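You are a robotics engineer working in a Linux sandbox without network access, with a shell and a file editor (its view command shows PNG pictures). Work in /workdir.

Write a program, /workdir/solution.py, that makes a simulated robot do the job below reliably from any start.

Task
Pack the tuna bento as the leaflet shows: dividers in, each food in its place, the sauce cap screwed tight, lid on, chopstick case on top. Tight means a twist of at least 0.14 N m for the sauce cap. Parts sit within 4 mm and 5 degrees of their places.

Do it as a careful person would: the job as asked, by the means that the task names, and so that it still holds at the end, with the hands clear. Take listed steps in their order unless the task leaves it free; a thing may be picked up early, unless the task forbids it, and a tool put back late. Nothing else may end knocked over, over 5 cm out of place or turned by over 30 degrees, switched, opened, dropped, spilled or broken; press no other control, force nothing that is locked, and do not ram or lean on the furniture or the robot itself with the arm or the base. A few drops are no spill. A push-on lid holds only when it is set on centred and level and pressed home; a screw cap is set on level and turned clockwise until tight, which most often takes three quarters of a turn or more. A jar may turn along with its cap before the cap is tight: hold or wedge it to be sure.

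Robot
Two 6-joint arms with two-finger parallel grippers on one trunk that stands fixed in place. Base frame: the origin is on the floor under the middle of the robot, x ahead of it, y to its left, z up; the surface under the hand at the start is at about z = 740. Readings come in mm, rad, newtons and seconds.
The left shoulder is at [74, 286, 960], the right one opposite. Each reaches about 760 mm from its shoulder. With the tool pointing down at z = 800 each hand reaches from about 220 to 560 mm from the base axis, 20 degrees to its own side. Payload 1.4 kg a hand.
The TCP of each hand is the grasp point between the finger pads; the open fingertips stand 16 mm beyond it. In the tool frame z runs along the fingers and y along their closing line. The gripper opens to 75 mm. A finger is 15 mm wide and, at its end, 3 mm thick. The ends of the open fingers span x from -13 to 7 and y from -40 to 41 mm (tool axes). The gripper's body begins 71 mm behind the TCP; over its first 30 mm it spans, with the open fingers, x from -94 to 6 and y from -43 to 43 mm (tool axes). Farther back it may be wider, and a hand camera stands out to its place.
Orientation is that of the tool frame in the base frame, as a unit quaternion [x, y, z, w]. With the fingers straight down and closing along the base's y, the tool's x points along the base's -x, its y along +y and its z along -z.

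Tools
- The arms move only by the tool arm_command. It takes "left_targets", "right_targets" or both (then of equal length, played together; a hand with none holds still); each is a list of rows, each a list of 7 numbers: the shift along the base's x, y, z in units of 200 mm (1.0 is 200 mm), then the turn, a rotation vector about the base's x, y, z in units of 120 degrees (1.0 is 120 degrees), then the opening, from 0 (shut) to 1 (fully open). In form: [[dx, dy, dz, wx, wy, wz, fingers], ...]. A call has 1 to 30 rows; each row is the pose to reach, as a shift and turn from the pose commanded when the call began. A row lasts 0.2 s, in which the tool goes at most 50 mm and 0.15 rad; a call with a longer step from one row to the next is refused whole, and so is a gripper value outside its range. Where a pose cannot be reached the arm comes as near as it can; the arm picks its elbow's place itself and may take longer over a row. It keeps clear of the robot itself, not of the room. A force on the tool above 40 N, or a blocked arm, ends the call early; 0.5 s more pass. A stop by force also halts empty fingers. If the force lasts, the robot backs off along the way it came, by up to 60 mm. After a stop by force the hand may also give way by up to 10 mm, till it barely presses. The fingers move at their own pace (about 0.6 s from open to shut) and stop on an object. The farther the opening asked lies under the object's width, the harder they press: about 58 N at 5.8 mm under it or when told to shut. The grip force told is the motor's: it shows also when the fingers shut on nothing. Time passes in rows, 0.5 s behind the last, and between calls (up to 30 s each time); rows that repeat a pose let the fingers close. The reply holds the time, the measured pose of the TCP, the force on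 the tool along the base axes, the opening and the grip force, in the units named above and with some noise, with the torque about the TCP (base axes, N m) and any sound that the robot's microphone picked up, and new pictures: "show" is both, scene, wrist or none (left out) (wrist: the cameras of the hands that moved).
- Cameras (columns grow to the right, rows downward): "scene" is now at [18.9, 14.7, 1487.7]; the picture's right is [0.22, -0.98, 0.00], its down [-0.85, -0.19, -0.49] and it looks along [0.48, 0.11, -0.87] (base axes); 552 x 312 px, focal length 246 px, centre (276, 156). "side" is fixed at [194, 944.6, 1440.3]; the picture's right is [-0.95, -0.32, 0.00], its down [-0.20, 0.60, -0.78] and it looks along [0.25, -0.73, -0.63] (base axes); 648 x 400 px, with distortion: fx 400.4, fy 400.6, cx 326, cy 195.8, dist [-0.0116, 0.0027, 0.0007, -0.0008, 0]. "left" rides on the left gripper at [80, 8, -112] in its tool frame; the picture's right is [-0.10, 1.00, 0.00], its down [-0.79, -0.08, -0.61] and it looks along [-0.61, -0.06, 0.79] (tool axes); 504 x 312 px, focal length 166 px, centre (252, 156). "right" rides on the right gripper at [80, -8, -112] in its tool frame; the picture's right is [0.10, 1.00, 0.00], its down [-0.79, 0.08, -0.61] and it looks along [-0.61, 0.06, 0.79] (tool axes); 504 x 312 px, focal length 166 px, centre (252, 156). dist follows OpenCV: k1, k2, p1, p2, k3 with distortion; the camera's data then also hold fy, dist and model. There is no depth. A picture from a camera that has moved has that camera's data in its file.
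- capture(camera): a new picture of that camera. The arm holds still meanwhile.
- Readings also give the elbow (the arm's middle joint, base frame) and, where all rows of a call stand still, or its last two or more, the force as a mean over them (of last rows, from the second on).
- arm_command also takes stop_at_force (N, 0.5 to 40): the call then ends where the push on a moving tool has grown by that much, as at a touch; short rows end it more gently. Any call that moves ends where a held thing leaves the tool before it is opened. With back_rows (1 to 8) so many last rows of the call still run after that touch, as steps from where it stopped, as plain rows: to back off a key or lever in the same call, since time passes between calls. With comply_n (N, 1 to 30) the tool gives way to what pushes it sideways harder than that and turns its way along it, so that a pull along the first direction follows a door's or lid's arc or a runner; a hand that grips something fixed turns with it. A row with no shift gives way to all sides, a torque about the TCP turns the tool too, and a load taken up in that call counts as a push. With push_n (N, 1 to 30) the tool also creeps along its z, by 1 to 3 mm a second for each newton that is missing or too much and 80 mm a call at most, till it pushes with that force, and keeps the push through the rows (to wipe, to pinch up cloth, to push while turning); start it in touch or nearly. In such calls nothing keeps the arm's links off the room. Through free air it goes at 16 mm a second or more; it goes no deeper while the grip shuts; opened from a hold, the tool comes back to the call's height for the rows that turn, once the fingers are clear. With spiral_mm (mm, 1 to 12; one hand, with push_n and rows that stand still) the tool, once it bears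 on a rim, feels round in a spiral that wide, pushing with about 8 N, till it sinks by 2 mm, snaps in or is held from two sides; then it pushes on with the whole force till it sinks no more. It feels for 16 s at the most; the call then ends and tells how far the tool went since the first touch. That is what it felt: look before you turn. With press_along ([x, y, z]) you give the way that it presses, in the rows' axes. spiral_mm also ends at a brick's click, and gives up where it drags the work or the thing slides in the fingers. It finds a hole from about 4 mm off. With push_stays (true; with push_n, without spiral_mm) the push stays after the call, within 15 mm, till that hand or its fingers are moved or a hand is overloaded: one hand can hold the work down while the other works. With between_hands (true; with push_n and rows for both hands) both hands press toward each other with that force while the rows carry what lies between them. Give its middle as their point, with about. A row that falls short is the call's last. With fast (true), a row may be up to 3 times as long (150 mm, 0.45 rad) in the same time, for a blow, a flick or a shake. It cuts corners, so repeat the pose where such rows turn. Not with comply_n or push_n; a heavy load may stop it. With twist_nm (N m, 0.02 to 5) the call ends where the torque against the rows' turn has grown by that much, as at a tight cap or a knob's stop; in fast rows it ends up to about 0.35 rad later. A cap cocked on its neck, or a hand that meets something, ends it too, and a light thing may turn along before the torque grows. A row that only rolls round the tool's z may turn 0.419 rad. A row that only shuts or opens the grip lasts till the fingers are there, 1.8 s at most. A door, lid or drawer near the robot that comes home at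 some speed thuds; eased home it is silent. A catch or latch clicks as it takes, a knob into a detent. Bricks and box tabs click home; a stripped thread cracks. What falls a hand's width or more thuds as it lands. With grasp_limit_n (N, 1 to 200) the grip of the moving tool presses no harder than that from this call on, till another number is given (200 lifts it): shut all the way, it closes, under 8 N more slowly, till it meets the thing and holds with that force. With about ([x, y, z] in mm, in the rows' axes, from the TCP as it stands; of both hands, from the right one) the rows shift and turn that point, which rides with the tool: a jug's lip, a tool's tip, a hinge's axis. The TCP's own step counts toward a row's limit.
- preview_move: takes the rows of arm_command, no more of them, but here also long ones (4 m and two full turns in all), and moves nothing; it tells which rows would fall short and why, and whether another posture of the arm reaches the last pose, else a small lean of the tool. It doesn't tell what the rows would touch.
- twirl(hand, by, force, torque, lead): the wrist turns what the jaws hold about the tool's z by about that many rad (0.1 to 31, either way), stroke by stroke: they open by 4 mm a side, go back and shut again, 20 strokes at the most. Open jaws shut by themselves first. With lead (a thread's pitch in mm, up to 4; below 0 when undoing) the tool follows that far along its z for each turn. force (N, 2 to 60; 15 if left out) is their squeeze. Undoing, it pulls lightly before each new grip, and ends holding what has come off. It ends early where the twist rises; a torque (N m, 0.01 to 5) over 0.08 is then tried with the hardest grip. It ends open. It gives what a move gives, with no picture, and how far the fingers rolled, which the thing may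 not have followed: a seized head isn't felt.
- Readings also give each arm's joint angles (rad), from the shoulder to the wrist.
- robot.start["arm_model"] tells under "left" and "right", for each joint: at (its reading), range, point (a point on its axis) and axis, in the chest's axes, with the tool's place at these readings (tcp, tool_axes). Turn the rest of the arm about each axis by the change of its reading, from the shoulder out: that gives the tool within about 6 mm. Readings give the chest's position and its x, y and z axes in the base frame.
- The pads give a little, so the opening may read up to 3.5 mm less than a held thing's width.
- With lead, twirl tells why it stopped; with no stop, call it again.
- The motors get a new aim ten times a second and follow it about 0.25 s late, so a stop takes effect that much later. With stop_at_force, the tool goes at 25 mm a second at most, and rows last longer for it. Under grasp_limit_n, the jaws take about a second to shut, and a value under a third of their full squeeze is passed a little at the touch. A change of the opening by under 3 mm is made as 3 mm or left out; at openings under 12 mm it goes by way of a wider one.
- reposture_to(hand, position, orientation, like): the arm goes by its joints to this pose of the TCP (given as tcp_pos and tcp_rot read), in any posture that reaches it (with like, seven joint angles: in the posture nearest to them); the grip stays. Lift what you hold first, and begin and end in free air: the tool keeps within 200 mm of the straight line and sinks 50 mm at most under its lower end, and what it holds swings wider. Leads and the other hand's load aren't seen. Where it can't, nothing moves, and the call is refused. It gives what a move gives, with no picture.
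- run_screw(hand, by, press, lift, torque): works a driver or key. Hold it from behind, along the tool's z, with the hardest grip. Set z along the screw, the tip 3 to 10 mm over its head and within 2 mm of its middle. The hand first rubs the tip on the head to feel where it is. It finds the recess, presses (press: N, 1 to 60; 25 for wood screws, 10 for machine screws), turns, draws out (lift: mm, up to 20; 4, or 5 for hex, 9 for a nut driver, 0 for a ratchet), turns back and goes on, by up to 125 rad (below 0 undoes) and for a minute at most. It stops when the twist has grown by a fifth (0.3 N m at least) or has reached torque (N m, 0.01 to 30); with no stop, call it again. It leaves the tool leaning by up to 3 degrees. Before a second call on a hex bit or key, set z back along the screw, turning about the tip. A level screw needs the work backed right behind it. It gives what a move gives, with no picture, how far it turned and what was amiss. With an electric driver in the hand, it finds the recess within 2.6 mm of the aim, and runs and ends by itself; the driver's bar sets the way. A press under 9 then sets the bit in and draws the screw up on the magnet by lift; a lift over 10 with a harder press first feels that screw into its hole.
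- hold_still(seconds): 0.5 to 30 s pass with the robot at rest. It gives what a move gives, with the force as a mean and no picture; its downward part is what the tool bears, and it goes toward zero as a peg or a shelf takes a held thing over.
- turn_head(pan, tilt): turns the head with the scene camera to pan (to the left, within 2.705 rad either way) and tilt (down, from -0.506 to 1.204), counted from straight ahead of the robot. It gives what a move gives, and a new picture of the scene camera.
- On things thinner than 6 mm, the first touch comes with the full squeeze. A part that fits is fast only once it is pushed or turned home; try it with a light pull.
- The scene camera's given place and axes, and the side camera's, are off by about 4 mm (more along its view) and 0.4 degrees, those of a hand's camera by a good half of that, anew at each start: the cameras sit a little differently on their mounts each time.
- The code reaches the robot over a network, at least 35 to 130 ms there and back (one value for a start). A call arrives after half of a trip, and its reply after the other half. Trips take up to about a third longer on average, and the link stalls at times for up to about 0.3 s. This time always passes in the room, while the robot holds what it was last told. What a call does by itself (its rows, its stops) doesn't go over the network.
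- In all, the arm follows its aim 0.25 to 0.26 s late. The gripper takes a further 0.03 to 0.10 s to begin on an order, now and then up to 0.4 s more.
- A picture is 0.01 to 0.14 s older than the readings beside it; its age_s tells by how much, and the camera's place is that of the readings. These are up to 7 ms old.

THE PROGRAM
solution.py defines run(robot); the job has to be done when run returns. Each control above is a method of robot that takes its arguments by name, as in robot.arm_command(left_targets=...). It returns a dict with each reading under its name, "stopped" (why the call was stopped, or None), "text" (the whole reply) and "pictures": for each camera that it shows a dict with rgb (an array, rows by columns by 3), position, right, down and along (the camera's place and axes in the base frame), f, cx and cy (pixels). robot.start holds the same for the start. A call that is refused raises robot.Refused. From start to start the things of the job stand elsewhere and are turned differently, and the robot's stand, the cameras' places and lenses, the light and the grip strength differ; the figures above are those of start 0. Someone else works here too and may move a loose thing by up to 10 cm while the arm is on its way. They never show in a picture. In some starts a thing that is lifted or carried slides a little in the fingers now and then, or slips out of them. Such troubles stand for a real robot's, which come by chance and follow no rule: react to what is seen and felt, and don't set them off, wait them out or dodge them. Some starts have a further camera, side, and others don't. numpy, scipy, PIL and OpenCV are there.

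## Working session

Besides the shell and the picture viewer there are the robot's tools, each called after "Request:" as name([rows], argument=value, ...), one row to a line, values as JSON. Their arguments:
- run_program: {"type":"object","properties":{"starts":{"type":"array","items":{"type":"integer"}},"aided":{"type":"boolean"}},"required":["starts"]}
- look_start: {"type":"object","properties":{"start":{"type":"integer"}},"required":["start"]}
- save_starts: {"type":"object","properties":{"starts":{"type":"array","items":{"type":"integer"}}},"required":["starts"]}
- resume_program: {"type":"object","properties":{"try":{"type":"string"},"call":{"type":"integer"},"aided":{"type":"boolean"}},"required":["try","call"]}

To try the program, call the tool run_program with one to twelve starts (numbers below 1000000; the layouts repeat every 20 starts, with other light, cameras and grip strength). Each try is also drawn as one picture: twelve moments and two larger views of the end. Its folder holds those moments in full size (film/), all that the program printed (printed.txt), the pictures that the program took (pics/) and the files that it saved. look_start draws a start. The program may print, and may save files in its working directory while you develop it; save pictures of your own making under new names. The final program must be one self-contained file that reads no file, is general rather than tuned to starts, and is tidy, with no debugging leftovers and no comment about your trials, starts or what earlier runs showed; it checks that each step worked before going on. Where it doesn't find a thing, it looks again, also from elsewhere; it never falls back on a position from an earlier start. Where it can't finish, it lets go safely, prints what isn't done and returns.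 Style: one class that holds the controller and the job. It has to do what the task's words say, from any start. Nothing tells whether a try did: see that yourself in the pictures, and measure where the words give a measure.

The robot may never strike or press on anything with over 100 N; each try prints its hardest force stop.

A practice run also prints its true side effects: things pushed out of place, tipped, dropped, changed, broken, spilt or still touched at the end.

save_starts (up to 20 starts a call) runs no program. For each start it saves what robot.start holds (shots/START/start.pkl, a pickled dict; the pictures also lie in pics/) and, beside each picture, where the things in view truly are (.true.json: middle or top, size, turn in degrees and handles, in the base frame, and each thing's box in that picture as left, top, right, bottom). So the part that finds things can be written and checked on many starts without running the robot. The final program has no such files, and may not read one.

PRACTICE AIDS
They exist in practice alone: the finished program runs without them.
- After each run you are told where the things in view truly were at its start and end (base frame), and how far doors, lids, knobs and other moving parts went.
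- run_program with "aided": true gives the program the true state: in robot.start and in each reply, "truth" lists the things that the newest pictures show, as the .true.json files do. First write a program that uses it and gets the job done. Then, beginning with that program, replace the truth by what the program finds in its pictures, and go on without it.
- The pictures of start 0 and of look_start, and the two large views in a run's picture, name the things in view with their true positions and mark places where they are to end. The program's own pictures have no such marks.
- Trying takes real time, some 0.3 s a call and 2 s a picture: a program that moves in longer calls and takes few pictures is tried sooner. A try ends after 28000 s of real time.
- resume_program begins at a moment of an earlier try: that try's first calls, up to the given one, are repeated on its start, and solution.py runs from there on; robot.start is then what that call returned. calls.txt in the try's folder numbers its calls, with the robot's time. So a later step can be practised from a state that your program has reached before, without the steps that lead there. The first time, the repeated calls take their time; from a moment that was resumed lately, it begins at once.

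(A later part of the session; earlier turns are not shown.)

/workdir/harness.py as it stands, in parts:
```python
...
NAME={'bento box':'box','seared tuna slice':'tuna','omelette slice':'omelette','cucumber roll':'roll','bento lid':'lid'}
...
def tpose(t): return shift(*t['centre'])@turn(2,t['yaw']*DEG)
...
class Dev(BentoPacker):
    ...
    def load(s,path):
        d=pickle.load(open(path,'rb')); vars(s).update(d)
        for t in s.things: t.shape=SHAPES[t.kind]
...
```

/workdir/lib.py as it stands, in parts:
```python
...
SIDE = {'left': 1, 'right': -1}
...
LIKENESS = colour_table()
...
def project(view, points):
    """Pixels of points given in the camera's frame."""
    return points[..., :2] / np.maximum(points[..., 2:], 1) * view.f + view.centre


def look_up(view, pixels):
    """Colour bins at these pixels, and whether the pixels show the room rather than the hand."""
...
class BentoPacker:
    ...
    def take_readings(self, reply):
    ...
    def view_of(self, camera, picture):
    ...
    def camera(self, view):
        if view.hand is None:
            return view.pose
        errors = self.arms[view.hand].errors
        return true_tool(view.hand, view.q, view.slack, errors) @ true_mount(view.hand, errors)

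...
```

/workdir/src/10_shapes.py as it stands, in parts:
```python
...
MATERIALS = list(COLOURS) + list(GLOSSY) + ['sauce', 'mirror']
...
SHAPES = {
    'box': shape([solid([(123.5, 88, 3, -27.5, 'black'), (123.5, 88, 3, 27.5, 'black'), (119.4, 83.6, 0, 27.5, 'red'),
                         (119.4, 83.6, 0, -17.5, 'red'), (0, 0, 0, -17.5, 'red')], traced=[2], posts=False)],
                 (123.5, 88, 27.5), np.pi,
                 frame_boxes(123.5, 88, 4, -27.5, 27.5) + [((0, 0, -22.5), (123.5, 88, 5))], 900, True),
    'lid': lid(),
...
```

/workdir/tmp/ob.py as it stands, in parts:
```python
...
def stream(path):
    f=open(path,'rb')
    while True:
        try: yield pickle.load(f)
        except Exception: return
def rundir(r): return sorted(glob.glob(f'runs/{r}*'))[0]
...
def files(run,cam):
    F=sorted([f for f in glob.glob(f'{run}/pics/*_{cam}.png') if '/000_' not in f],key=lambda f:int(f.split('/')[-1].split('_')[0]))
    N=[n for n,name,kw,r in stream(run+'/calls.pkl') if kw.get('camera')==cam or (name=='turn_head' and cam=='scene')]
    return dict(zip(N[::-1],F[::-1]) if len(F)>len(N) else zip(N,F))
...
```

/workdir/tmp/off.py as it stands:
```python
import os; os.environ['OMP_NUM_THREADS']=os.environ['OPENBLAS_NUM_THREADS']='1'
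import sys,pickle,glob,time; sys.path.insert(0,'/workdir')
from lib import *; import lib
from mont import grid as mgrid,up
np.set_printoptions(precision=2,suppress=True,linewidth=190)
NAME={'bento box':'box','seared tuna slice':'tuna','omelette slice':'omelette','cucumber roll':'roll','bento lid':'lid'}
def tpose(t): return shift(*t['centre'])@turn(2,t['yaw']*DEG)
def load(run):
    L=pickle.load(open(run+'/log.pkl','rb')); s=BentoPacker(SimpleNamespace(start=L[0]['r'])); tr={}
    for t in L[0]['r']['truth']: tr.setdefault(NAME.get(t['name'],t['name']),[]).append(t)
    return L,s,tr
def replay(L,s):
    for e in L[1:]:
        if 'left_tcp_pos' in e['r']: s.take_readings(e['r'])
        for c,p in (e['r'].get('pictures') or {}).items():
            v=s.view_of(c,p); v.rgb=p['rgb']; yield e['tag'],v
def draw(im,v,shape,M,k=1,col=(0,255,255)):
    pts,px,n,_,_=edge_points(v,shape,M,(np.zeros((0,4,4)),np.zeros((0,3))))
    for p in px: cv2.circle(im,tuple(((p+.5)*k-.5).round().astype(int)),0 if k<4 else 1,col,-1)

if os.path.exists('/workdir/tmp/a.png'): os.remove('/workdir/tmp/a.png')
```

Request:
run_program(starts=[0,1,2,3,4,5,6,7,8,9], aided=true)

```text
start 0: the program ran to its end; ended at 340 s after 149 calls; force stops 0; side effects: none; picture: runs/023_start0/film.png
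truly, at the start (base frame, mm): bento box middle [547.0, 22.0, 775.0], turned -180.0 degrees; long divider middle [393.0, 70.0, 767.0], turned -90.0 degrees; bento lid middle [427.0, 489.0, 761.0], turned -2.0 degrees; short divider middle [355.0, 70.0, 767.0], turned -90.0 degrees; short divider middle [317.0, 70.0, 767.0], turned -90.0 degrees; rice ball middle [645.0, -111.0, 754.0], turned 19.0 degrees; omelette slice middle [560.0, -255.0, 761.0], turned -90.0 degrees; cucumber roll middle [280.0, -327.0, 758.0], turned -169.0 degrees; rice ball middle [650.0, -187.0, 755.0], turned 32.0 degrees; omelette slice middle [502.0, -339.0, 761.0], turned 98.0 degrees; cucumber roll middle [364.0, -145.0, 762.0], turned 75.0 degrees; seared tuna slice middle [410.0, -252.0, 758.0], turned -47.0 degrees; seared tuna slice middle [480.0, -215.0, 758.0], turned -90.0 degrees; seared tuna slice middle [560.0, -315.0, 758.0], turned -20.0 degrees; bean cup middle [575.0, -388.0, 757.0], turned -12.0 degrees; ginger cup middle [327.0, -72.0, 763.0], turned -1.0 degrees
truly, at the end (base frame, mm): bento box middle [547.0, 22.0, 775.0], turned -180.0 degrees; long divider middle [393.0, 70.0, 767.0], turned -90.0 degrees; bento lid middle [427.0, 489.0, 761.0], turned -2.0 degrees; short divider middle [355.0, 70.0, 767.0], turned -90.0 degrees; short divider middle [317.0, 70.0, 767.0], turned -90.0 degrees; rice ball middle [645.0, -111.0, 754.0], turned 19.0 degrees; omelette slice middle [560.0, -255.0, 761.0], turned -90.0 degrees; cucumber roll middle [280.0, -327.0, 758.0], turned -169.0 degrees; rice ball middle [650.0, -187.0, 755.0], turned 32.0 degrees; omelette slice middle [502.0, -339.0, 761.0], turned 98.0 degrees; cucumber roll middle [364.0, -145.0,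 762.0], turned 75.0 degrees; seared tuna slice middle [410.0, -252.0, 758.0], turned -47.0 degrees; seared tuna slice middle [480.0, -215.0, 758.0], turned -90.0 degrees; seared tuna slice middle [560.0, -315.0, 758.0], turned -20.0 degrees; bean cup middle [575.0, -388.0, 757.0], turned -12.0 degrees; ginger cup middle [327.0, -72.0, 763.0], turned -1.0 degrees
[57] t=140 layout 0 ['box off 9 dz -5 tilt 3/1 yaw 1', 'tuna off 10 dz -2 tilt 0/0 yaw 3', 'tuna off 12 dz -2 tilt 0/0 yaw 0', 'tuna MISSING', 'omelette off 13 dz -0 tilt 0/0 yaw 1', 'omelette off 14 dz -1 tilt 0/0 yaw 3', 'rice ball MISSING', 'rice ball MISSING', 'bean cup off 18 dz 1 tilt 21/20 yaw 0', 'roll off 11 dz -1 tilt 22/30 yaw 0']
[57] t=140 state saved survey
         ~~~~~~~~~~^^^
  File "solution.py", line 1344, in experiment
    if th.doubtful or th.pose is None: s.locate(th)
                                       ~~~~~~~~^^^^
  File "solution.py", line 1065, in locate
    raise RuntimeError(f'the {thing.kind} is not to be found')
RuntimeError: the rice ball is not to be found

[149] t=340 end; real 231 cpu 21

start 1: the program ran to its end; ended at 365 s after 162 calls; force stops 0; side effects: none; picture: runs/023_start1/film.png
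truly, at the start (base frame, mm): bento box middle [482.0, 255.0, 777.0], turned 80.0 degrees; long divider middle [343.0, 170.0, 767.0], turned -90.0 degrees; bento lid middle [364.0, 567.0, 761.0], turned -178.0 degrees; short divider middle [305.0, 170.0, 767.0], turned -90.0 degrees; short divider middle [267.0, 170.0, 767.0], turned -90.0 degrees; rice ball middle [608.0, -26.0, 754.0], turned 62.0 degrees; omelette slice middle [510.0, -155.0, 761.0], turned -90.0 degrees; cucumber roll middle [329.0, -116.0, 762.0], turned -41.0 degrees; rice ball middle [589.0, -168.0, 754.0], turned 172.0 degrees; omelette slice middle [396.0, -182.0, 761.0], turned -70.0 degrees; cucumber roll middle [460.0, -284.0, 757.0], turned 36.0 degrees; seared tuna slice middle [306.0, -287.0, 753.0], turned 54.0 degrees; seared tuna slice middle [430.0, -115.0, 758.0], turned -90.0 degrees; seared tuna slice middle [456.0, -175.0, 758.0], turned -3.0 degrees; bean cup middle [322.0, -199.0, 763.0], turned -81.0 degrees; ginger cup middle [280.0, -23.0, 763.0], turned -59.0 degrees
truly, at the end (base frame, mm): bento box middle [482.0, 255.0, 777.0], turned 80.0 degrees; long divider middle [343.0, 170.0, 767.0], turned -90.0 degrees; bento lid middle [364.0, 567.0, 761.0], turned -178.0 degrees; short divider middle [305.0, 170.0, 767.0], turned -90.0 degrees; short divider middle [267.0, 170.0, 767.0], turned -90.0 degrees; rice ball middle [608.0, -26.0, 754.0], turned 62.0 degrees; omelette slice middle [510.0, -155.0, 761.0], turned -90.0 degrees; cucumber roll middle [329.0, -116.0, 762.0], turned -41.0 degrees; rice ball middle [589.0, -168.0, 754.0], turned 172.0 degrees; omelette slice middle [396.0, -182.0, 761.0], turned -70.0 degrees; cucumber roll middle [460.0, -284.0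, 757.0], turned 36.0 degrees; seared tuna slice middle [306.0, -287.0, 753.0], turned 54.0 degrees; seared tuna slice middle [430.0, -115.0, 758.0], turned -90.0 degrees; seared tuna slice middle [456.0, -175.0, 758.0], turned -3.0 degrees; bean cup middle [322.0, -199.0, 763.0], turned -81.0 degrees; ginger cup middle [280.0, -23.0, 763.0], turned -59.0 degrees
[52] t=116 layout 1 ['box off 9 dz -2 tilt 1/0 yaw 1', 'lid off 14 dz -3 tilt 0/0 yaw 1', 'tuna off 337 dz -7 tilt 90/0 yaw 81', 'omelette off 4 dz 1 tilt 0/0 yaw 6', 'rice ball MISSING', 'rice ball MISSING', 'roll MISSING']
[52] t=116 state saved survey
         ~~~~~~~~~~^^^
  File "solution.py", line 1344, in experiment
    if th.doubtful or th.pose is None: s.locate(th)
                                       ~~~~~~~~^^^^
  File "solution.py", line 1065, in locate
    raise RuntimeError(f'the {thing.kind} is not to be found')
RuntimeError: the rice ball is not to be found

[162] t=365 end; real 241 cpu 22

start 2: the program ran to its end; ended at 266 s after 113 calls; force stops 0; side effects: none; picture: runs/023_start2/film.png
truly, at the start (base frame, mm): bento box middle [511.0, 63.0, 775.0], turned 166.0 degrees; long divider middle [343.0, 20.0, 767.0], turned -90.0 degrees; bento lid middle [440.0, 440.0, 761.0], turned 128.0 degrees; short divider middle [305.0, 20.0, 767.0], turned -90.0 degrees; short divider middle [267.0, 20.0, 767.0], turned -90.0 degrees; rice ball middle [586.0, -246.0, 754.0], turned -179.0 degrees; omelette slice middle [506.0, -267.0, 761.0], turned -69.0 degrees; cucumber roll middle [288.0, -438.0, 756.0], turned 46.0 degrees; rice ball middle [502.0, -103.0, 764.0], turned -106.0 degrees; omelette slice middle [540.0, -323.0, 761.0], turned -22.0 degrees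; cucumber roll middle [419.0, -438.0, 756.0], turned -163.0 degrees; seared tuna slice middle [252.0, -195.0, 758.0], turned 42.0 degrees; seared tuna slice middle [388.0, -266.0, 758.0], turned 99.0 degrees; seared tuna slice middle [415.0, -386.0, 758.0], turned 88.0 degrees; bean cup middle [275.0, -375.0, 763.0], turned -39.0 degrees; ginger cup middle [352.0, -336.0, 763.0], turned -116.0 degrees
truly, at the end (base frame, mm): bento box middle [511.0, 63.0, 775.0], turned 166.0 degrees; long divider middle [343.0, 20.0, 767.0], turned -90.0 degrees; bento lid middle [440.0, 440.0, 761.0], turned 128.0 degrees; short divider middle [305.0, 20.0, 767.0], turned -90.0 degrees; short divider middle [267.0, 20.0, 767.0], turned -90.0 degrees; rice ball middle [586.0, -246.0, 754.0], turned -179.0 degrees; omelette slice middle [506.0, -267.0, 761.0], turned -69.0 degrees; cucumber roll middle [288.0, -438.0, 756.0], turned 46.0 degrees; rice ball middle [502.0, -103.0, 764.0], turned -106.0 degrees; omelette slice middle [540.0, -323.0, 761.0], turned -22.0 degrees; cucumber roll middle [419.0, -438.0, 756.0], turned -163.0 degrees; seared tuna slice middle [252.0, -195.0, 758.0], turned 42.0 degrees; seared tuna slice middle [388.0, -266.0, 758.0], turned 99.0 degrees; seared tuna slice middle [415.0, -386.0, 758.0], turned 88.0 degrees; bean cup middle [275.0, -375.0, 763.0], turned -39.0 degrees; ginger cup middle [352.0, -336.0, 763.0], turned -116.0 degrees
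[59] t=143 layout 2 ['tuna off 9 dz 0 tilt 0/0 yaw 2', 'tuna off 10 dz -1 tilt 0/0 yaw 0', 'tuna off 12 dz -2 tilt 0/0 yaw 0', 'omelette off 12 dz -1 tilt 0/0 yaw 2', 'omelette off 14 dz -1 tilt 0/0 yaw 0', 'rice ball off 10 dz -1 tilt 0/0 yaw 2', 'rice ball MISSING', 'ginger cup off 11 dz 1 tilt 0/0 yaw 0', 'bean cup off 11 dz 0 tilt 0/0 yaw 0', 'roll MISSING', 'roll MISSING']
[59] t=143 state saved survey
         ~~~~~~~~~~^^^
  File "solution.py", line 1344, in experiment
    if th.doubtful or th.pose is None: s.locate(th)
                                       ~~~~~~~~^^^^
  File "solution.py", line 1065, in locate
    raise RuntimeError(f'the {thing.kind} is not to be found')
RuntimeError: the rice ball is not to be found

[113] t=266 end; real 183 cpu 16

start 3: the program ran to its end; ended at 282 s after 119 calls; force stops 0; side effects: none; picture: runs/023_start3/film.png
truly, at the start (base frame, mm): bento box middle [562.0, 217.0, 777.0], turned -90.0 degrees; long divider middle [435.0, 218.0, 767.0], turned -90.0 degrees; bento lid middle [524.0, 598.0, 761.0], turned 168.0 degrees; short divider middle [397.0, 218.0, 767.0], turned -90.0 degrees; short divider middle [359.0, 218.0, 767.0], turned -90.0 degrees; rice ball middle [689.0, -12.0, 755.0], turned -10.0 degrees; omelette slice middle [615.0, -102.0, 761.0], turned -64.0 degrees; cucumber roll middle [338.0, -105.0, 762.0], turned -167.0 degrees; rice ball middle [636.0, -213.0, 764.0], turned 129.0 degrees; omelette slice middle [560.0, -200.0, 761.0], turned 59.0 degrees; cucumber roll middle [447.0, -34.0, 762.0], turned 105.0 degrees; seared tuna slice middle [399.0, -112.0, 758.0], turned -176.0 degrees; seared tuna slice middle [519.0, -68.0, 758.0], turned -90.0 degrees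; seared tuna slice middle [504.0, -127.0, 758.0], turned 145.0 degrees; bean cup middle [360.0, 77.0, 763.0], turned -26.0 degrees; ginger cup middle [390.0, -193.0, 763.0], turned 129.0 degrees
truly, at the end (base frame, mm): bento box middle [562.0, 217.0, 777.0], turned -90.0 degrees; long divider middle [435.0, 218.0, 767.0], turned -90.0 degrees; bento lid middle [524.0, 598.0, 761.0], turned 168.0 degrees; short divider middle [397.0, 218.0, 767.0], turned -90.0 degrees; short divider middle [359.0, 218.0, 767.0], turned -90.0 degrees; rice ball middle [689.0, -12.0, 755.0], turned -10.0 degrees; omelette slice middle [615.0, -102.0, 761.0], turned -64.0 degrees; cucumber roll middle [338.0, -105.0, 762.0], turned -167.0 degrees; rice ball middle [636.0, -213.0, 764.0], turned 129.0 degrees; omelette slice middle [560.0, -200.0, 761.0], turned 59.0 degrees; cucumber roll middle [447.0, -34.0, 762.0], turned 105.0 degrees; seared tuna slice middle [399.0, -112.0, 758.0], turned -176.0 degrees; seared tuna slice middle [519.0, -68.0, 758.0], turned -90.0 degrees; seared tuna slice middle [504.0, -127.0, 758.0], turned 145.0 degrees; bean cup middle [360.0, 77.0, 763.0], turned -26.0 degrees; ginger cup middle [390.0, -193.0, 763.0], turned 129.0 degrees
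[59] t=137 layout 3 ['box off 16 dz -1 tilt 1/0 yaw 0', 'lid off 18 dz -2 tilt 1/0 yaw 1', 'long divider off 14 dz -1 tilt 0/0 yaw 0', 'short divider off 15 dz 0 tilt 0/0 yaw 0', 'short divider off 15 dz 1 tilt 0/0 yaw 0', 'tuna off 11 dz -0 tilt 0/0 yaw 2', 'tuna off 13 dz -1 tilt 0/0 yaw 4', 'tuna off 13 dz -1 tilt 0/0 yaw 2', 'omelette off 14 dz -1 tilt 0/0 yaw 4', 'omelette off 14 dz -0 tilt 0/0 yaw 2', 'rice ball off 16 dz 1 tilt 0/90 yaw 1', 'rice ball off 14 dz -0 tilt 0/0 yaw 5', 'ginger cup off 11 dz 0 tilt 0/0 yaw 0', 'bean cup off 11 dz 1 tilt 0/0 yaw 0', 'roll off 13 dz -0 tilt 0/0 yaw 0', 'roll off 10 dz 0 tilt 0/0 yaw 0']
[59] t=137 state saved survey
         ~~~~~~~~~~^^^
  File "solution.py", line 1344, in experiment
    if th.doubtful or th.pose is None: s.locate(th)
                                       ~~~~~~~~^^^^
  File "solution.py", line 1065, in locate
    raise RuntimeError(f'the {thing.kind} is not to be found')
RuntimeError: the rice ball is not to be found

[119] t=282 end; real 191 cpu 18

start 4: the program ran to its end; ended at 282 s after 120 calls; force stops 0; side effects: none; picture: runs/023_start4/film.png
truly, at the start (base frame, mm): bento box middle [470.0, 20.0, 777.0], turned -90.0 degrees; long divider middle [343.0, 20.0, 767.0], turned -90.0 degrees; bento lid middle [344.0, 408.0, 761.0], turned 9.0 degrees; short divider middle [305.0, 20.0, 767.0], turned -90.0 degrees; short divider middle [267.0, 20.0, 767.0], turned -90.0 degrees; rice ball middle [601.0, -179.0, 754.0], turned 128.0 degrees; omelette slice middle [410.0, -382.0, 761.0], turned -42.0 degrees; cucumber roll middle [224.0, -105.0, 757.0], turned -155.0 degrees; rice ball middle [589.0, -266.0, 760.0], turned 82.0 degrees; omelette slice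 middle [541.0, -374.0, 761.0], turned 114.0 degrees; cucumber roll middle [271.0, -264.0, 762.0], turned 25.0 degrees; seared tuna slice middle [292.0, -363.0, 758.0], turned 40.0 degrees; seared tuna slice middle [430.0, -265.0, 758.0], turned -90.0 degrees; seared tuna slice middle [514.0, -289.0, 758.0], turned 47.0 degrees; bean cup middle [258.0, -167.0, 763.0], turned 153.0 degrees; ginger cup middle [340.0, -152.0, 763.0], turned 27.0 degrees
truly, at the end (base frame, mm): bento box middle [470.0, 20.0, 777.0], turned -90.0 degrees; long divider middle [343.0, 20.0, 767.0], turned -90.0 degrees; bento lid middle [344.0, 408.0, 761.0], turned 9.0 degrees; short divider middle [305.0, 20.0, 767.0], turned -90.0 degrees; short divider middle [267.0, 20.0, 767.0], turned -90.0 degrees; rice ball middle [601.0, -179.0, 754.0], turned 128.0 degrees; omelette slice middle [410.0, -382.0, 761.0], turned -42.0 degrees; cucumber roll middle [224.0, -105.0, 757.0], turned -155.0 degrees; rice ball middle [589.0, -266.0, 760.0], turned 82.0 degrees; omelette slice middle [541.0, -374.0, 761.0], turned 114.0 degrees; cucumber roll middle [271.0, -264.0, 762.0], turned 25.0 degrees; seared tuna slice middle [292.0, -363.0, 758.0], turned 40.0 degrees; seared tuna slice middle [430.0, -265.0, 758.0], turned -90.0 degrees; seared tuna slice middle [514.0, -289.0, 758.0], turned 47.0 degrees; bean cup middle [258.0, -167.0, 763.0], turned 153.0 degrees; ginger cup middle [340.0, -152.0, 763.0], turned 27.0 degrees
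[58] t=130 layout 4 ['lid off 8 dz -3 tilt 1/0 yaw 1', 'rice ball off 6 dz 1 tilt 0/0 yaw 8', 'rice ball MISSING']
[58] t=130 state saved survey
[120] t=282 [] pot tilt 0
[120] t=282 state saved located
[120] t=282 end; real 193 cpu 19

start 5: the program ran to its end; ended at 268 s after 118 calls; force stops 0; side effects: none; picture: runs/023_start5/film.png
truly, at the start (base frame, mm): bento box middle [636.0, 55.0, 775.0], turned -81.0 degrees; long divider middle [443.0, 70.0, 767.0], turned -90.0 degrees; bento lid middle [483.0, 439.0, 761.0], turned 9.0 degrees; short divider middle [405.0, 70.0, 767.0], turned -90.0 degrees; short divider middle [367.0, 70.0, 767.0], turned -90.0 degrees; rice ball middle [610.0, -161.0, 764.0], turned 117.0 degrees; omelette slice middle [637.0, -243.0, 761.0], turned -17.0 degrees; cucumber roll middle [367.0, -297.0, 762.0], turned 114.0 degrees; rice ball middle [687.0, -306.0, 760.0], turned 68.0 degrees; omelette slice middle [610.0, -315.0, 761.0], turned -90.0 degrees; cucumber roll middle [645.0, -381.0, 758.0], turned 115.0 degrees; seared tuna slice middle [373.0, -55.0, 758.0], turned -73.0 degrees; seared tuna slice middle [530.0, -215.0, 758.0], turned -90.0 degrees; seared tuna slice middle [531.0, -306.0, 758.0], turned -148.0 degrees; bean cup middle [487.0, -108.0, 763.0], turned -155.0 degrees; ginger cup middle [437.0, -385.0, 758.0], turned 140.0 degrees
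truly, at the end (base frame, mm): bento box middle [636.0, 55.0, 775.0], turned -81.0 degrees; long divider middle [443.0, 70.0, 767.0], turned -90.0 degrees; bento lid middle [483.0, 439.0, 761.0], turned 9.0 degrees; short divider middle [405.0, 70.0, 767.0], turned -90.0 degrees; short divider middle [367.0, 70.0, 767.0], turned -90.0 degrees; rice ball middle [610.0, -161.0, 764.0], turned 117.0 degrees; omelette slice middle [637.0, -243.0, 761.0], turned -17.0 degrees; cucumber roll middle [367.0, -297.0, 762.0], turned 114.0 degrees; rice ball middle [687.0, -306.0, 760.0], turned 68.0 degrees; omelette slice middle [610.0, -315.0, 761.0], turned -90.0 degrees; cucumber roll middle [645.0, -381.0, 758.0], turned 115.0 degrees; seared tuna slice middle [373.0, -55.0, 758.0], turned -73.0 degrees; seared tuna slice middle [530.0, -215.0, 758.0], turned -90.0 degrees; seared tuna slice middle [531.0, -306.0, 758.0], turned -148.0 degrees; bean cup middle [487.0, -108.0, 763.0], turned -155.0 degrees; ginger cup middle [437.0, -385.0, 758.0], turned 140.0 degrees
[56] t=131 layout 5 ['lid MISSING', 'rice ball MISSING', 'roll MISSING']
[56] t=131 state saved survey
         ~~~~~~~~~~^^^
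  File "solution.py", line 1344, in experiment
    if th.doubtful or th.pose is None: s.locate(th)
                                       ~~~~~~~~^^^^
  File "solution.py", line 1065, in locate
    raise RuntimeError(f'the {thing.kind} is not to be found')
RuntimeError: the rice ball is not to be found

[118] t=268 end; real 180 cpu 17

start 6: the program ran to its end; ended at 329 s after 144 calls; force stops 0; side effects: none; picture: runs/023_start6/film.png
truly, at the start (base frame, mm): bento box middle [565.0, 139.0, 777.0], turned -91.0 degrees; long divider middle [438.0, 140.0, 767.0], turned -91.0 degrees; bento lid middle [603.0, 518.0, 761.0], turned 32.0 degrees; short divider middle [400.0, 140.0, 767.0], turned -91.0 degrees; short divider middle [362.0, 141.0, 767.0], turned -91.0 degrees; rice ball middle [677.0, -285.0, 760.0], turned -68.0 degrees; omelette slice middle [496.0, -279.0, 761.0], turned -54.0 degrees; cucumber roll middle [488.0, -116.0, 762.0], turned -118.0 degrees; rice ball middle [694.0, 53.0, 754.0], turned 68.0 degrees; omelette slice middle [603.0, -273.0, 761.0], turned 148.0 degrees; cucumber roll middle [309.0, -259.0, 755.0], turned 85.0 degrees; seared tuna slice middle [501.0, -53.0, 758.0], turned -125.0 degrees; seared tuna slice middle [614.0, -195.0, 758.0], turned 66.0 degrees; seared tuna slice middle [546.0, -171.0, 758.0], turned -4.0 degrees; bean cup middle [358.0, -192.0, 763.0], turned -67.0 degrees; ginger cup middle [400.0, -262.0, 763.0], turned -169.0 degrees
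truly, at the end (base frame, mm): bento box middle [565.0, 139.0, 777.0], turned -91.0 degrees; long divider middle [438.0, 140.0, 767.0], turned -91.0 degrees; bento lid middle [603.0, 518.0, 761.0], turned 32.0 degrees; short divider middle [400.0, 140.0, 767.0], turned -91.0 degrees; short divider middle [362.0, 141.0, 767.0], turned -91.0 degrees; rice ball middle [677.0, -285.0, 760.0], turned -68.0 degrees; omelette slice middle [496.0, -279.0, 761.0], turned -54.0 degrees; cucumber roll middle [488.0, -116.0, 762.0], turned -118.0 degrees; rice ball middle [694.0, 53.0, 754.0], turned 68.0 degrees; omelette slice middle [603.0, -273.0, 761.0], turned 148.0 degrees; cucumber roll middle [309.0, -259.0, 755.0], turned 85.0 degrees; seared tuna slice middle [501.0, -53.0, 758.0], turned -125.0 degrees; seared tuna slice middle [614.0, -195.0, 758.0], turned 66.0 degrees; seared tuna slice middle [546.0, -171.0, 758.0], turned -4.0 degrees; bean cup middle [358.0, -192.0, 763.0], turned -67.0 degrees; ginger cup middle [400.0, -262.0, 763.0], turned -169.0 degrees
[52] t=122 layout 6 ['box off 13 dz -2 tilt 1/0 yaw 2', 'lid off 23 dz -4 tilt 1/0 yaw 3', 'tuna off 15 dz -0 tilt 0/0 yaw 3', 'tuna off 20 dz -1 tilt 0/0 yaw 3', 'tuna off 22 dz -1 tilt 0/0 yaw 2', 'omelette off 22 dz 1 tilt 0/0 yaw 1', 'omelette off 24 dz 0 tilt 0/0 yaw 1', 'rice ball off 26 dz 1 tilt 23/17 yaw 14', 'rice ball MISSING', 'ginger cup off 21 dz 0 tilt 0/0 yaw 0', 'bean cup off 18 dz 1 tilt 0/0 yaw 0', 'roll off 16 dz -0 tilt 0/0 yaw 0', 'roll off 18 dz 2 tilt 90/90 yaw 0']
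[52] t=122 state saved survey
         ~~~~~~~~~~^^^
  File "solution.py", line 1344, in experiment
    if th.doubtful or th.pose is None: s.locate(th)
                                       ~~~~~~~~^^^^
  File "solution.py", line 1065, in locate
    raise RuntimeError(f'the {thing.kind} is not to be found')
RuntimeError: the rice ball is not to be found

[144] t=329 end; real 219 cpu 20

start 7: the program ran to its end; ended at 182 s after 78 calls; force stops 0; side effects: none; picture: runs/023_start7/film.png
truly, at the start (base frame, mm): bento box middle [541.0, 205.0, 777.0], turned 71.0 degrees; long divider middle [386.0, 221.0, 767.0], turned -89.0 degrees; bento lid middle [442.0, 655.0, 761.0], turned -97.0 degrees; short divider middle [348.0, 221.0, 767.0], turned -89.0 degrees; short divider middle [310.0, 220.0, 767.0], turned -89.0 degrees; rice ball middle [538.0, -6.0, 764.0], turned 19.0 degrees; omelette slice middle [490.0, -179.0, 761.0], turned -167.0 degrees; cucumber roll middle [328.0, -101.0, 762.0], turned 112.0 degrees; rice ball middle [644.0, 12.0, 755.0], turned -162.0 degrees; omelette slice middle [440.0, -184.0, 761.0], turned 24.0 degrees; cucumber roll middle [294.0, -26.0, 762.0], turned 102.0 degrees; seared tuna slice middle [401.0, -62.0, 758.0], turned -88.0 degrees; seared tuna slice middle [469.0, -58.0, 758.0], turned -69.0 degrees; seared tuna slice middle [478.0, -122.0, 758.0], turned -89.0 degrees; bean cup middle [596.0, -231.0, 758.0], turned -122.0 degrees; ginger cup middle [373.0, -214.0, 763.0], turned 157.0 degrees
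truly, at the end (base frame, mm): bento box middle [541.0, 205.0, 777.0], turned 71.0 degrees; long divider middle [386.0, 221.0, 767.0], turned -89.0 degrees; bento lid middle [442.0, 655.0, 761.0], turned -97.0 degrees; short divider middle [348.0, 221.0, 767.0], turned -89.0 degrees; short divider middle [310.0, 220.0, 767.0], turned -89.0 degrees; rice ball middle [538.0, -6.0, 764.0], turned 19.0 degrees; omelette slice middle [490.0, -179.0, 761.0], turned -167.0 degrees; cucumber roll middle [328.0, -101.0, 762.0], turned 112.0 degrees; rice ball middle [644.0, 12.0, 755.0], turned -162.0 degrees; omelette slice middle [440.0, -184.0, 761.0], turned 24.0 degrees; cucumber roll middle [294.0, -26.0, 762.0], turned 102.0 degrees; seared tuna slice middle [401.0, -62.0, 758.0], turned -88.0 degrees; seared tuna slice middle [469.0, -58.0, 758.0], turned -69.0 degrees; seared tuna slice middle [478.0, -122.0, 758.0], turned -89.0 degrees; bean cup middle [596.0, -231.0, 758.0], turned -122.0 degrees; ginger cup middle [373.0, -214.0, 763.0], turned 157.0 degrees
[54] t=122 layout 7 ['box off 10 dz -2 tilt 1/0 yaw 0', 'long divider off 9 dz -0 tilt 0/0 yaw 0', 'short divider off 9 dz 0 tilt 0/0 yaw 0', 'tuna off 12 dz -1 tilt 0/0 yaw 0', 'tuna off 12 dz -0 tilt 0/0 yaw 1', 'tuna off 10 dz -0 tilt 0/0 yaw 0', 'omelette off 12 dz 0 tilt 0/0 yaw 0', 'omelette off 10 dz 1 tilt 0/0 yaw 1', 'rice ball off 12 dz 0 tilt 0/0 yaw 1', 'rice ball off 33 dz 6 tilt 23/90 yaw 18', 'ginger cup off 10 dz 0 tilt 0/0 yaw 0', 'bean cup off 15 dz 0 tilt 21/22 yaw 0', 'roll off 10 dz 1 tilt 0/0 yaw 0', 'roll off 9 dz 0 tilt 0/0 yaw 0']
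[54] t=122 state saved survey
[78] t=182 ['box off 11 dz -1 tilt 1/0 yaw 0', 'lid off 9 dz -4 tilt 1/0 yaw 0', 'long divider off 9 dz -0 tilt 0/0 yaw 0', 'short divider off 9 dz 0 tilt 0/0 yaw 0', 'short divider off 8 dz 0 tilt 0/0 yaw 0', 'tuna off 12 dz -1 tilt 0/0 yaw 0', 'tuna off 12 dz -0 tilt 0/0 yaw 1', 'tuna off 10 dz -0 tilt 0/0 yaw 0', 'omelette off 12 dz 0 tilt 0/0 yaw 0', 'omelette off 10 dz 1 tilt 0/0 yaw 1', 'rice ball off 12 dz 0 tilt 0/0 yaw 1', 'rice ball off 10 dz -2 tilt 0/90 yaw 0', 'bean cup off 10 dz -2 tilt 24/22 yaw 0', 'roll off 10 dz 1 tilt 0/0 yaw 0', 'roll off 9 dz 0 tilt 0/0 yaw 0'] pot tilt 0
[78] t=182 state saved located
[78] t=182 end; real 128 cpu 14

start 8: the program ran to its end; ended at 295 s after 132 calls; force stops 0; side effects: none; picture: runs/023_start8/film.png
truly, at the start (base frame, mm): bento box middle [614.0, 114.0, 775.0], turned -171.0 degrees; long divider middle [443.0, 120.0, 767.0], turned -90.0 degrees; bento lid middle [503.0, 538.0, 761.0], turned 150.0 degrees; short divider middle [405.0, 120.0, 767.0], turned -90.0 degrees; short divider middle [367.0, 120.0, 767.0], turned -90.0 degrees; rice ball middle [701.0, -94.0, 754.0], turned 81.0 degrees; omelette slice middle [610.0, -205.0, 761.0], turned -90.0 degrees; cucumber roll middle [356.0, -77.0, 762.0], turned -100.0 degrees; rice ball middle [704.0, -297.0, 754.0], turned 11.0 degrees; omelette slice middle [579.0, -286.0, 761.0], turned 30.0 degrees; cucumber roll middle [380.0, -11.0, 762.0], turned -110.0 degrees; seared tuna slice middle [444.0, -332.0, 754.0], turned 123.0 degrees; seared tuna slice middle [550.0, -157.0, 758.0], turned 51.0 degrees; seared tuna slice middle [526.0, -294.0, 758.0], turned 21.0 degrees; bean cup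 middle [532.0, -59.0, 763.0], turned -96.0 degrees; ginger cup middle [321.0, 9.0, 757.0], turned -8.0 degrees
truly, at the end (base frame, mm): bento box middle [614.0, 114.0, 775.0], turned -171.0 degrees; long divider middle [443.0, 120.0, 767.0], turned -90.0 degrees; bento lid middle [503.0, 538.0, 761.0], turned 150.0 degrees; short divider middle [405.0, 120.0, 767.0], turned -90.0 degrees; short divider middle [367.0, 120.0, 767.0], turned -90.0 degrees; rice ball middle [701.0, -94.0, 754.0], turned 81.0 degrees; omelette slice middle [610.0, -205.0, 761.0], turned -90.0 degrees; cucumber roll middle [356.0, -77.0, 762.0], turned -100.0 degrees; rice ball middle [704.0, -297.0, 754.0], turned 11.0 degrees; omelette slice middle [579.0, -286.0, 761.0], turned 30.0 degrees; cucumber roll middle [380.0, -11.0, 762.0], turned -110.0 degrees; seared tuna slice middle [444.0, -332.0, 754.0], turned 123.0 degrees; seared tuna slice middle [550.0, -157.0, 758.0], turned 51.0 degrees; seared tuna slice middle [526.0, -294.0, 758.0], turned 21.0 degrees; bean cup middle [532.0, -59.0, 763.0], turned -96.0 degrees; ginger cup middle [321.0, 9.0, 757.0], turned -8.0 degrees
[60] t=134 layout 8 ['rice ball MISSING', 'rice ball MISSING']
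[60] t=134 state saved survey
         ~~~~~~~~~~^^^
  File "solution.py", line 1344, in experiment
    if th.doubtful or th.pose is None: s.locate(th)
                                       ~~~~~~~~^^^^
  File "solution.py", line 1065, in locate
    raise RuntimeError(f'the {thing.kind} is not to be found')
RuntimeError: the rice ball is not to be found

[132] t=295 end; real 203 cpu 18

start 9: the program ran to its end; ended at 438 s after 205 calls; force stops 0; side effects: none; picture: runs/023_start9/film.png
truly, at the start (base frame, mm): bento box middle [594.0, 48.0, 777.0], turned 93.0 degrees; long divider middle [443.0, 20.0, 767.0], turned -90.0 degrees; bento lid middle [535.0, 408.0, 761.0], turned 70.0 degrees; short divider middle [405.0, 20.0, 767.0], turned -90.0 degrees; short divider middle [367.0, 20.0, 767.0], turned -90.0 degrees; rice ball middle [703.0, -304.0, 754.0], turned 133.0 degrees; omelette slice middle [610.0, -305.0, 761.0], turned -90.0 degrees; cucumber roll middle [367.0, -351.0, 762.0], turned -24.0 degrees; rice ball middle [558.0, -446.0, 755.0], turned -78.0 degrees; omelette slice middle [610.0, -365.0, 761.0], turned -90.0 degrees; cucumber roll middle [363.0, -148.0, 762.0], turned -31.0 degrees; seared tuna slice middle [439.0, -235.0, 758.0], turned 55.0 degrees; seared tuna slice middle [595.0, -262.0, 758.0], turned -70.0 degrees; seared tuna slice middle [531.0, -348.0, 758.0], turned -28.0 degrees; bean cup middle [657.0, -435.0, 758.0], turned 76.0 degrees; ginger cup middle [364.0, -214.0, 763.0], turned 103.0 degrees
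truly, at the end (base frame, mm): bento box middle [594.0, 48.0, 777.0], turned 93.0 degrees; long divider middle [443.0, 20.0, 767.0], turned -90.0 degrees; bento lid middle [535.0, 408.0, 761.0], turned 70.0 degrees; short divider middle [405.0, 20.0, 767.0], turned -90.0 degrees; short divider middle [367.0, 20.0, 767.0], turned -90.0 degrees; rice ball middle [703.0, -304.0, 754.0], turned 133.0 degrees; omelette slice middle [610.0, -305.0, 761.0], turned -90.0 degrees; cucumber roll middle [367.0, -351.0, 762.0], turned -24.0 degrees; rice ball middle [502.0, -463.0, 755.0], turned 32.0 degrees; omelette slice middle [610.0, -365.0, 761.0], turned -90.0 degrees; cucumber roll middle [363.0, -148.0, 762.0], turned -31.0 degrees; seared tuna slice middle [439.0, -235.0, 758.0], turned 55.0 degrees; seared tuna slice middle [595.0, -262.0, 758.0], turned -70.0 degrees; seared tuna slice middle [531.0, -348.0, 758.0], turned -28.0 degrees; bean cup middle [657.0, -435.0, 758.0], turned 76.0 degrees; ginger cup middle [364.0, -214.0, 763.0], turned 103.0 degrees
[53] t=117 layout 9 ['lid off 8 dz -3 tilt 1/0 yaw 1', 'rice ball off 536 dz 8 tilt 25/0 yaw 46', 'rice ball MISSING']
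[53] t=117 state saved survey
         ~~~~~~~~~~^^^
  File "solution.py", line 1344, in experiment
    if th.doubtful or th.pose is None: s.locate(th)
                                       ~~~~~~~~^^^^
  File "solution.py", line 1065, in locate
    raise RuntimeError(f'the {thing.kind} is not to be found')
RuntimeError: the pot is not to be found

[205] t=437 end; real 291 cpu 29
```

```bash
cd /workdir && cat > tmp/rp.py <<'EOF'
"""replay a run's calls offline: for n,view in views(run,s) (takes readings, builds views)"""
from ob import *
def start_of(run):
    n,name,kw,r=next(stream(run+'/calls.pkl')); return SimpleNamespace(start=r)
def views(run,s,upto=10**9):
    for n,name,kw,r in stream(run+'/calls.pkl'):
        if n>upto: break
        if 'left_tcp_pos' in r: s.take_readings(r)
        cam=kw.get('camera') or ('scene' if name=='turn_head' else None)
        if cam:
            f=files(run,cam)[n]; j=json.load(open(f[:-3]+'json')); j=j.get('camera',j); j['rgb']=cv2.imread(f)[...,::-1].copy()
            v=s.view_of(cam,j); v.rgb=j['rgb']; v.n=n; yield v
def state(run,name):
    s=BentoPacker(start_of(run)); vars(s).update(pickle.load(open(f'{run}/{name}.state','rb')))
    for t in s.things: t.shape=SHAPES[t.kind]
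    return s
TR=pickle.load(open('/workdir/tmp/truths.pkl','rb'))
def truth(lay,kind): return [t for t in TR[lay] if NAME.get(t['name'],t['name'])==kind]
EOF
cat runs/023_start8/pics/$(ls runs/023_start8/pics | grep json | sed -n 12p) | head -c 600; echo; grep -v "see" runs/023_start8/log.txt | cut -c1-150 | head -40; grep -c FAILED runs/023_start*/log.txt; grep -h rice runs/023_start*/log.txt | cut -c1-120| head -30
```

```text
{"position": [151.1, 199.9, 1035.8], "right": [-0.6964, 0.6494, -0.3055], "down": [0.1054, 0.5136, 0.8515], "along": [0.7099, 0.5608, -0.4262], "f": 166.2, "cx": 252.0, "cy": 156.0, "age_s": 0.037}
[5] t=10  noted box [614.6 113.5 777. ] tilt 0 share 0.57 outline 0.95 merit 13087
[60] t=134  noted lid [499.  540.4 758.7] tilt 1 share 0.42 outline 0.82 merit 1410
[60] t=134  noted case [411.2 325.3 759.7] tilt 1 share 0.45 outline 0.85 merit 869
[60] t=134  noted cap [ 354.4 -177.4  755.5] tilt 0 share 0.96 outline 0.97 merit 1169
[60] t=134  noted bean cup [532.  -57.1 763.5] tilt 0 share 0.95 outline 0.97 merit 1153
[60] t=134  noted ginger cup [320.9   4.7 758.8] tilt 19 share 0.86 outline 0.96 merit 1130
[60] t=134  noted omelette [ 611.6 -201.9  760.8] tilt 0 share 0.88 outline 0.91 merit 975
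[60] t=134  noted omelette [ 582.3 -283.4  760.9] tilt 0 share 0.85 outline 0.80 merit 802
[60] t=134  noted tuna [ 529.8 -291.6  757.5] tilt 0 share 0.72 outline 0.94 merit 602
[60] t=134  noted roll [380.7 -10.1 761.7] tilt 0 share 0.66 outline 0.85 merit 391
[60] t=134  noted roll [357.8 -76.7 762. ] tilt 0 share 0.57 outline 0.96 merit 383
[60] t=134  noted tuna [ 551.2 -155.   757.6] tilt 0 share 0.56 outline 0.90 merit 327
[60] t=134  noted tuna [ 447.3 -331.6  754.9] tilt 19 share 0.62 outline 0.73 merit 327
[60] t=134  noted pot [ 344.2 -246.9  764.7] tilt 0 share 0.50 outline 0.43 merit 166
[65] t=150  noted lid [491.9 542.4 757.2] tilt 0 share 0.36 outline 0.46 merit 392
[69] t=157  noted case [411.  325.9 759.3] tilt 0 share 0.73 outline 0.81 merit 2751
[74] t=170  noted tuna [ 446.2 -330.6  753. ] tilt 20 share 0.70 outline 0.70 merit 443
[92] t=206  noted rice ball [691.  -96.9 754.9] tilt 0 share 0.23 outline 0.89 merit 64
[96] t=216  noted rice ball [698.7 -89.  754.6] tilt 0 share 0.61 outline 0.84 merit 494
runs/023_start0/log.txt:33
runs/023_start1/log.txt:34
runs/023_start2/log.txt:17
runs/023_start3/log.txt:32
runs/023_start4/log.txt:31
runs/023_start5/log.txt:34
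runs/023_start6/log.txt:23
runs/023_start7/log.txt:7
runs/023_start8/log.txt:28
runs/023_start9/log.txt:36
[105] t=244  noted rice ball [ 630.3 -130.4  760.3] tilt 20 share 0.50 outline 0.83 merit 257
[109] t=253  noted rice ball [ 632.9 -123.6  753.9] tilt 0 share 0.25 outline 0.65 merit 59
[109] t=253  see rice ball  [ 6.4 -2.  -4.3 -0.   0.4 -0.2]
[127] t=288  noted rice ball [ 636.5 -198.4  754.9] tilt 0 share 0.26 outline 0.92 merit 80
[131] t=299  noted rice ball [ 641.5 -197.5  754.3] tilt 0 share 0.18 outline 0.79 merit 46
[131] t=299  see rice ball  FAILED -0.12 0.74
[117] t=271  noted rice ball [ 578.7 -159.6  758.6] tilt 21 share 0.28 outline 0.85 merit 91
[121] t=278  noted rice ball [ 588.8 -160.3  753.2] tilt 0 share 0.67 outline 0.84 merit 680
[121] t=278  see rice ball  [-0.6  0.6 -1.8 -0.3  0.   2.2]
[157] t=354  noted rice ball [598.4 -21.1 754.7] tilt 0 share 0.28 outline 0.79 merit 92
[162] t=365  noted rice ball [604.  -18.9 754.5] tilt 0 share 0.27 outline 0.79 merit 97
[162] t=365  see rice ball  FAILED -0.12 0.78
[59] t=143  noted rice ball [ 492.5 -106.6  763.2] tilt 0 share 0.52 outline 0.88 merit 410
[59] t=137  noted rice ball [673.   -8.1 755.7] tilt 0 share 0.49 outline 0.78 merit 305
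[59] t=137  noted rice ball [ 623.  -208.3  763.8] tilt 0 share 0.34 outline 0.86 merit 173
[73] t=180  noted rice ball [668.6  -6.  754.1] tilt 0 share 0.29 outline 0.65 merit 85
[73] t=180  see rice ball  FAILED 0.36 0.72
[79] t=192  noted rice ball [760.5 -45.3 755. ] tilt 0 share 0.69 outline 0.35 merit 234
[79] t=192  see rice ball  FAILED 0.66 0.25
[115] t=272  noted rice ball [653.9  -9.1 765.3] tilt 0 share 0.37 outline 0.65 merit 136
[119] t=282  noted rice ball [675.4  -6.5 752.6] tilt 0 share 0.35 outline 0.82 merit 179
[119] t=282  see rice ball  FAILED 0.25 0.72
[58] t=130  noted rice ball [ 595.6 -181.9  755.1] tilt 0 share 0.36 outline 0.85 merit 142
[72] t=176  noted rice ball [ 599.9 -186.6  754.3] tilt 0 share 0.18 outline 0.74 merit 35
[72] t=176  see rice ball  [-0.9  0.2 -4.1  0.5 -0.1 -2. ]
[108] t=256  noted rice ball [ 582.1 -277.1  759.6] tilt 25 share 0.24 outline 0.62 merit 50
[112] t=264  noted rice ball [ 583.7 -272.3  758.2] tilt 29 share 0.21 outline 0.74 merit 47
[112] t=264  see rice ball  [ 4.4 -3.  -0.7 -9.4 -4.   1.6]
[56] t=131  noted rice ball [ 609.2 -164.4  763.9] tilt 0 share 0.22 outline 0.82 merit 48
[52] t=122  noted rice ball [ 651.1 -287.   760.7] tilt 23 share 0.19 outline 0.83 merit 37
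```

```bash
cd /workdir && cat > tmp/u1.py <<'EOF'
from rp import *
ims=[]
for lay in (0,1,3,5,8,9):
    run=rundir(f'023_start{lay}'); s=state(run,'survey'); s0=BentoPacker(start_of(run)); s0.board=s.board
    for h in SIDE: s0.arms[h].errors=s.arms[h].errors
    V=[v for v in views(run,s0,100) if v.hand]
    for t in truth(lay,'rice ball'):
        c=[(norm((inv(s0.camera(v))@tpose(t))[:3,3]),k) for k,v in enumerate(V) if look_up(v,project(v,(inv(s0.camera(v))@tpose(t))[None,:3,3]))[1][0] and (inv(s0.camera(v))@tpose(t))[2,3]>50]
        for d,k in sorted(c)[:2]:
            v=V[k]; u,w=np.clip(project(v,(inv(s0.camera(v))@tpose(t))[:3,3]),36,[504-36,312-36]).astype(int)
            a=v.rgb[w-36:w+36,u-36:u+36]; b=v.bins.reshape(312,504)[w-36:w+36,u-36:u+36]
            L=np.stack([LIKENESS[MATERIALS.index(m),b] for m in('white','black','black')],-1)
            ims.append(up(np.hstack([a,((L+1)*127).astype(np.uint8)]),2))
mgrid(ims,4)
EOF
python tmp/u1.py
```

```text
(no output)
```

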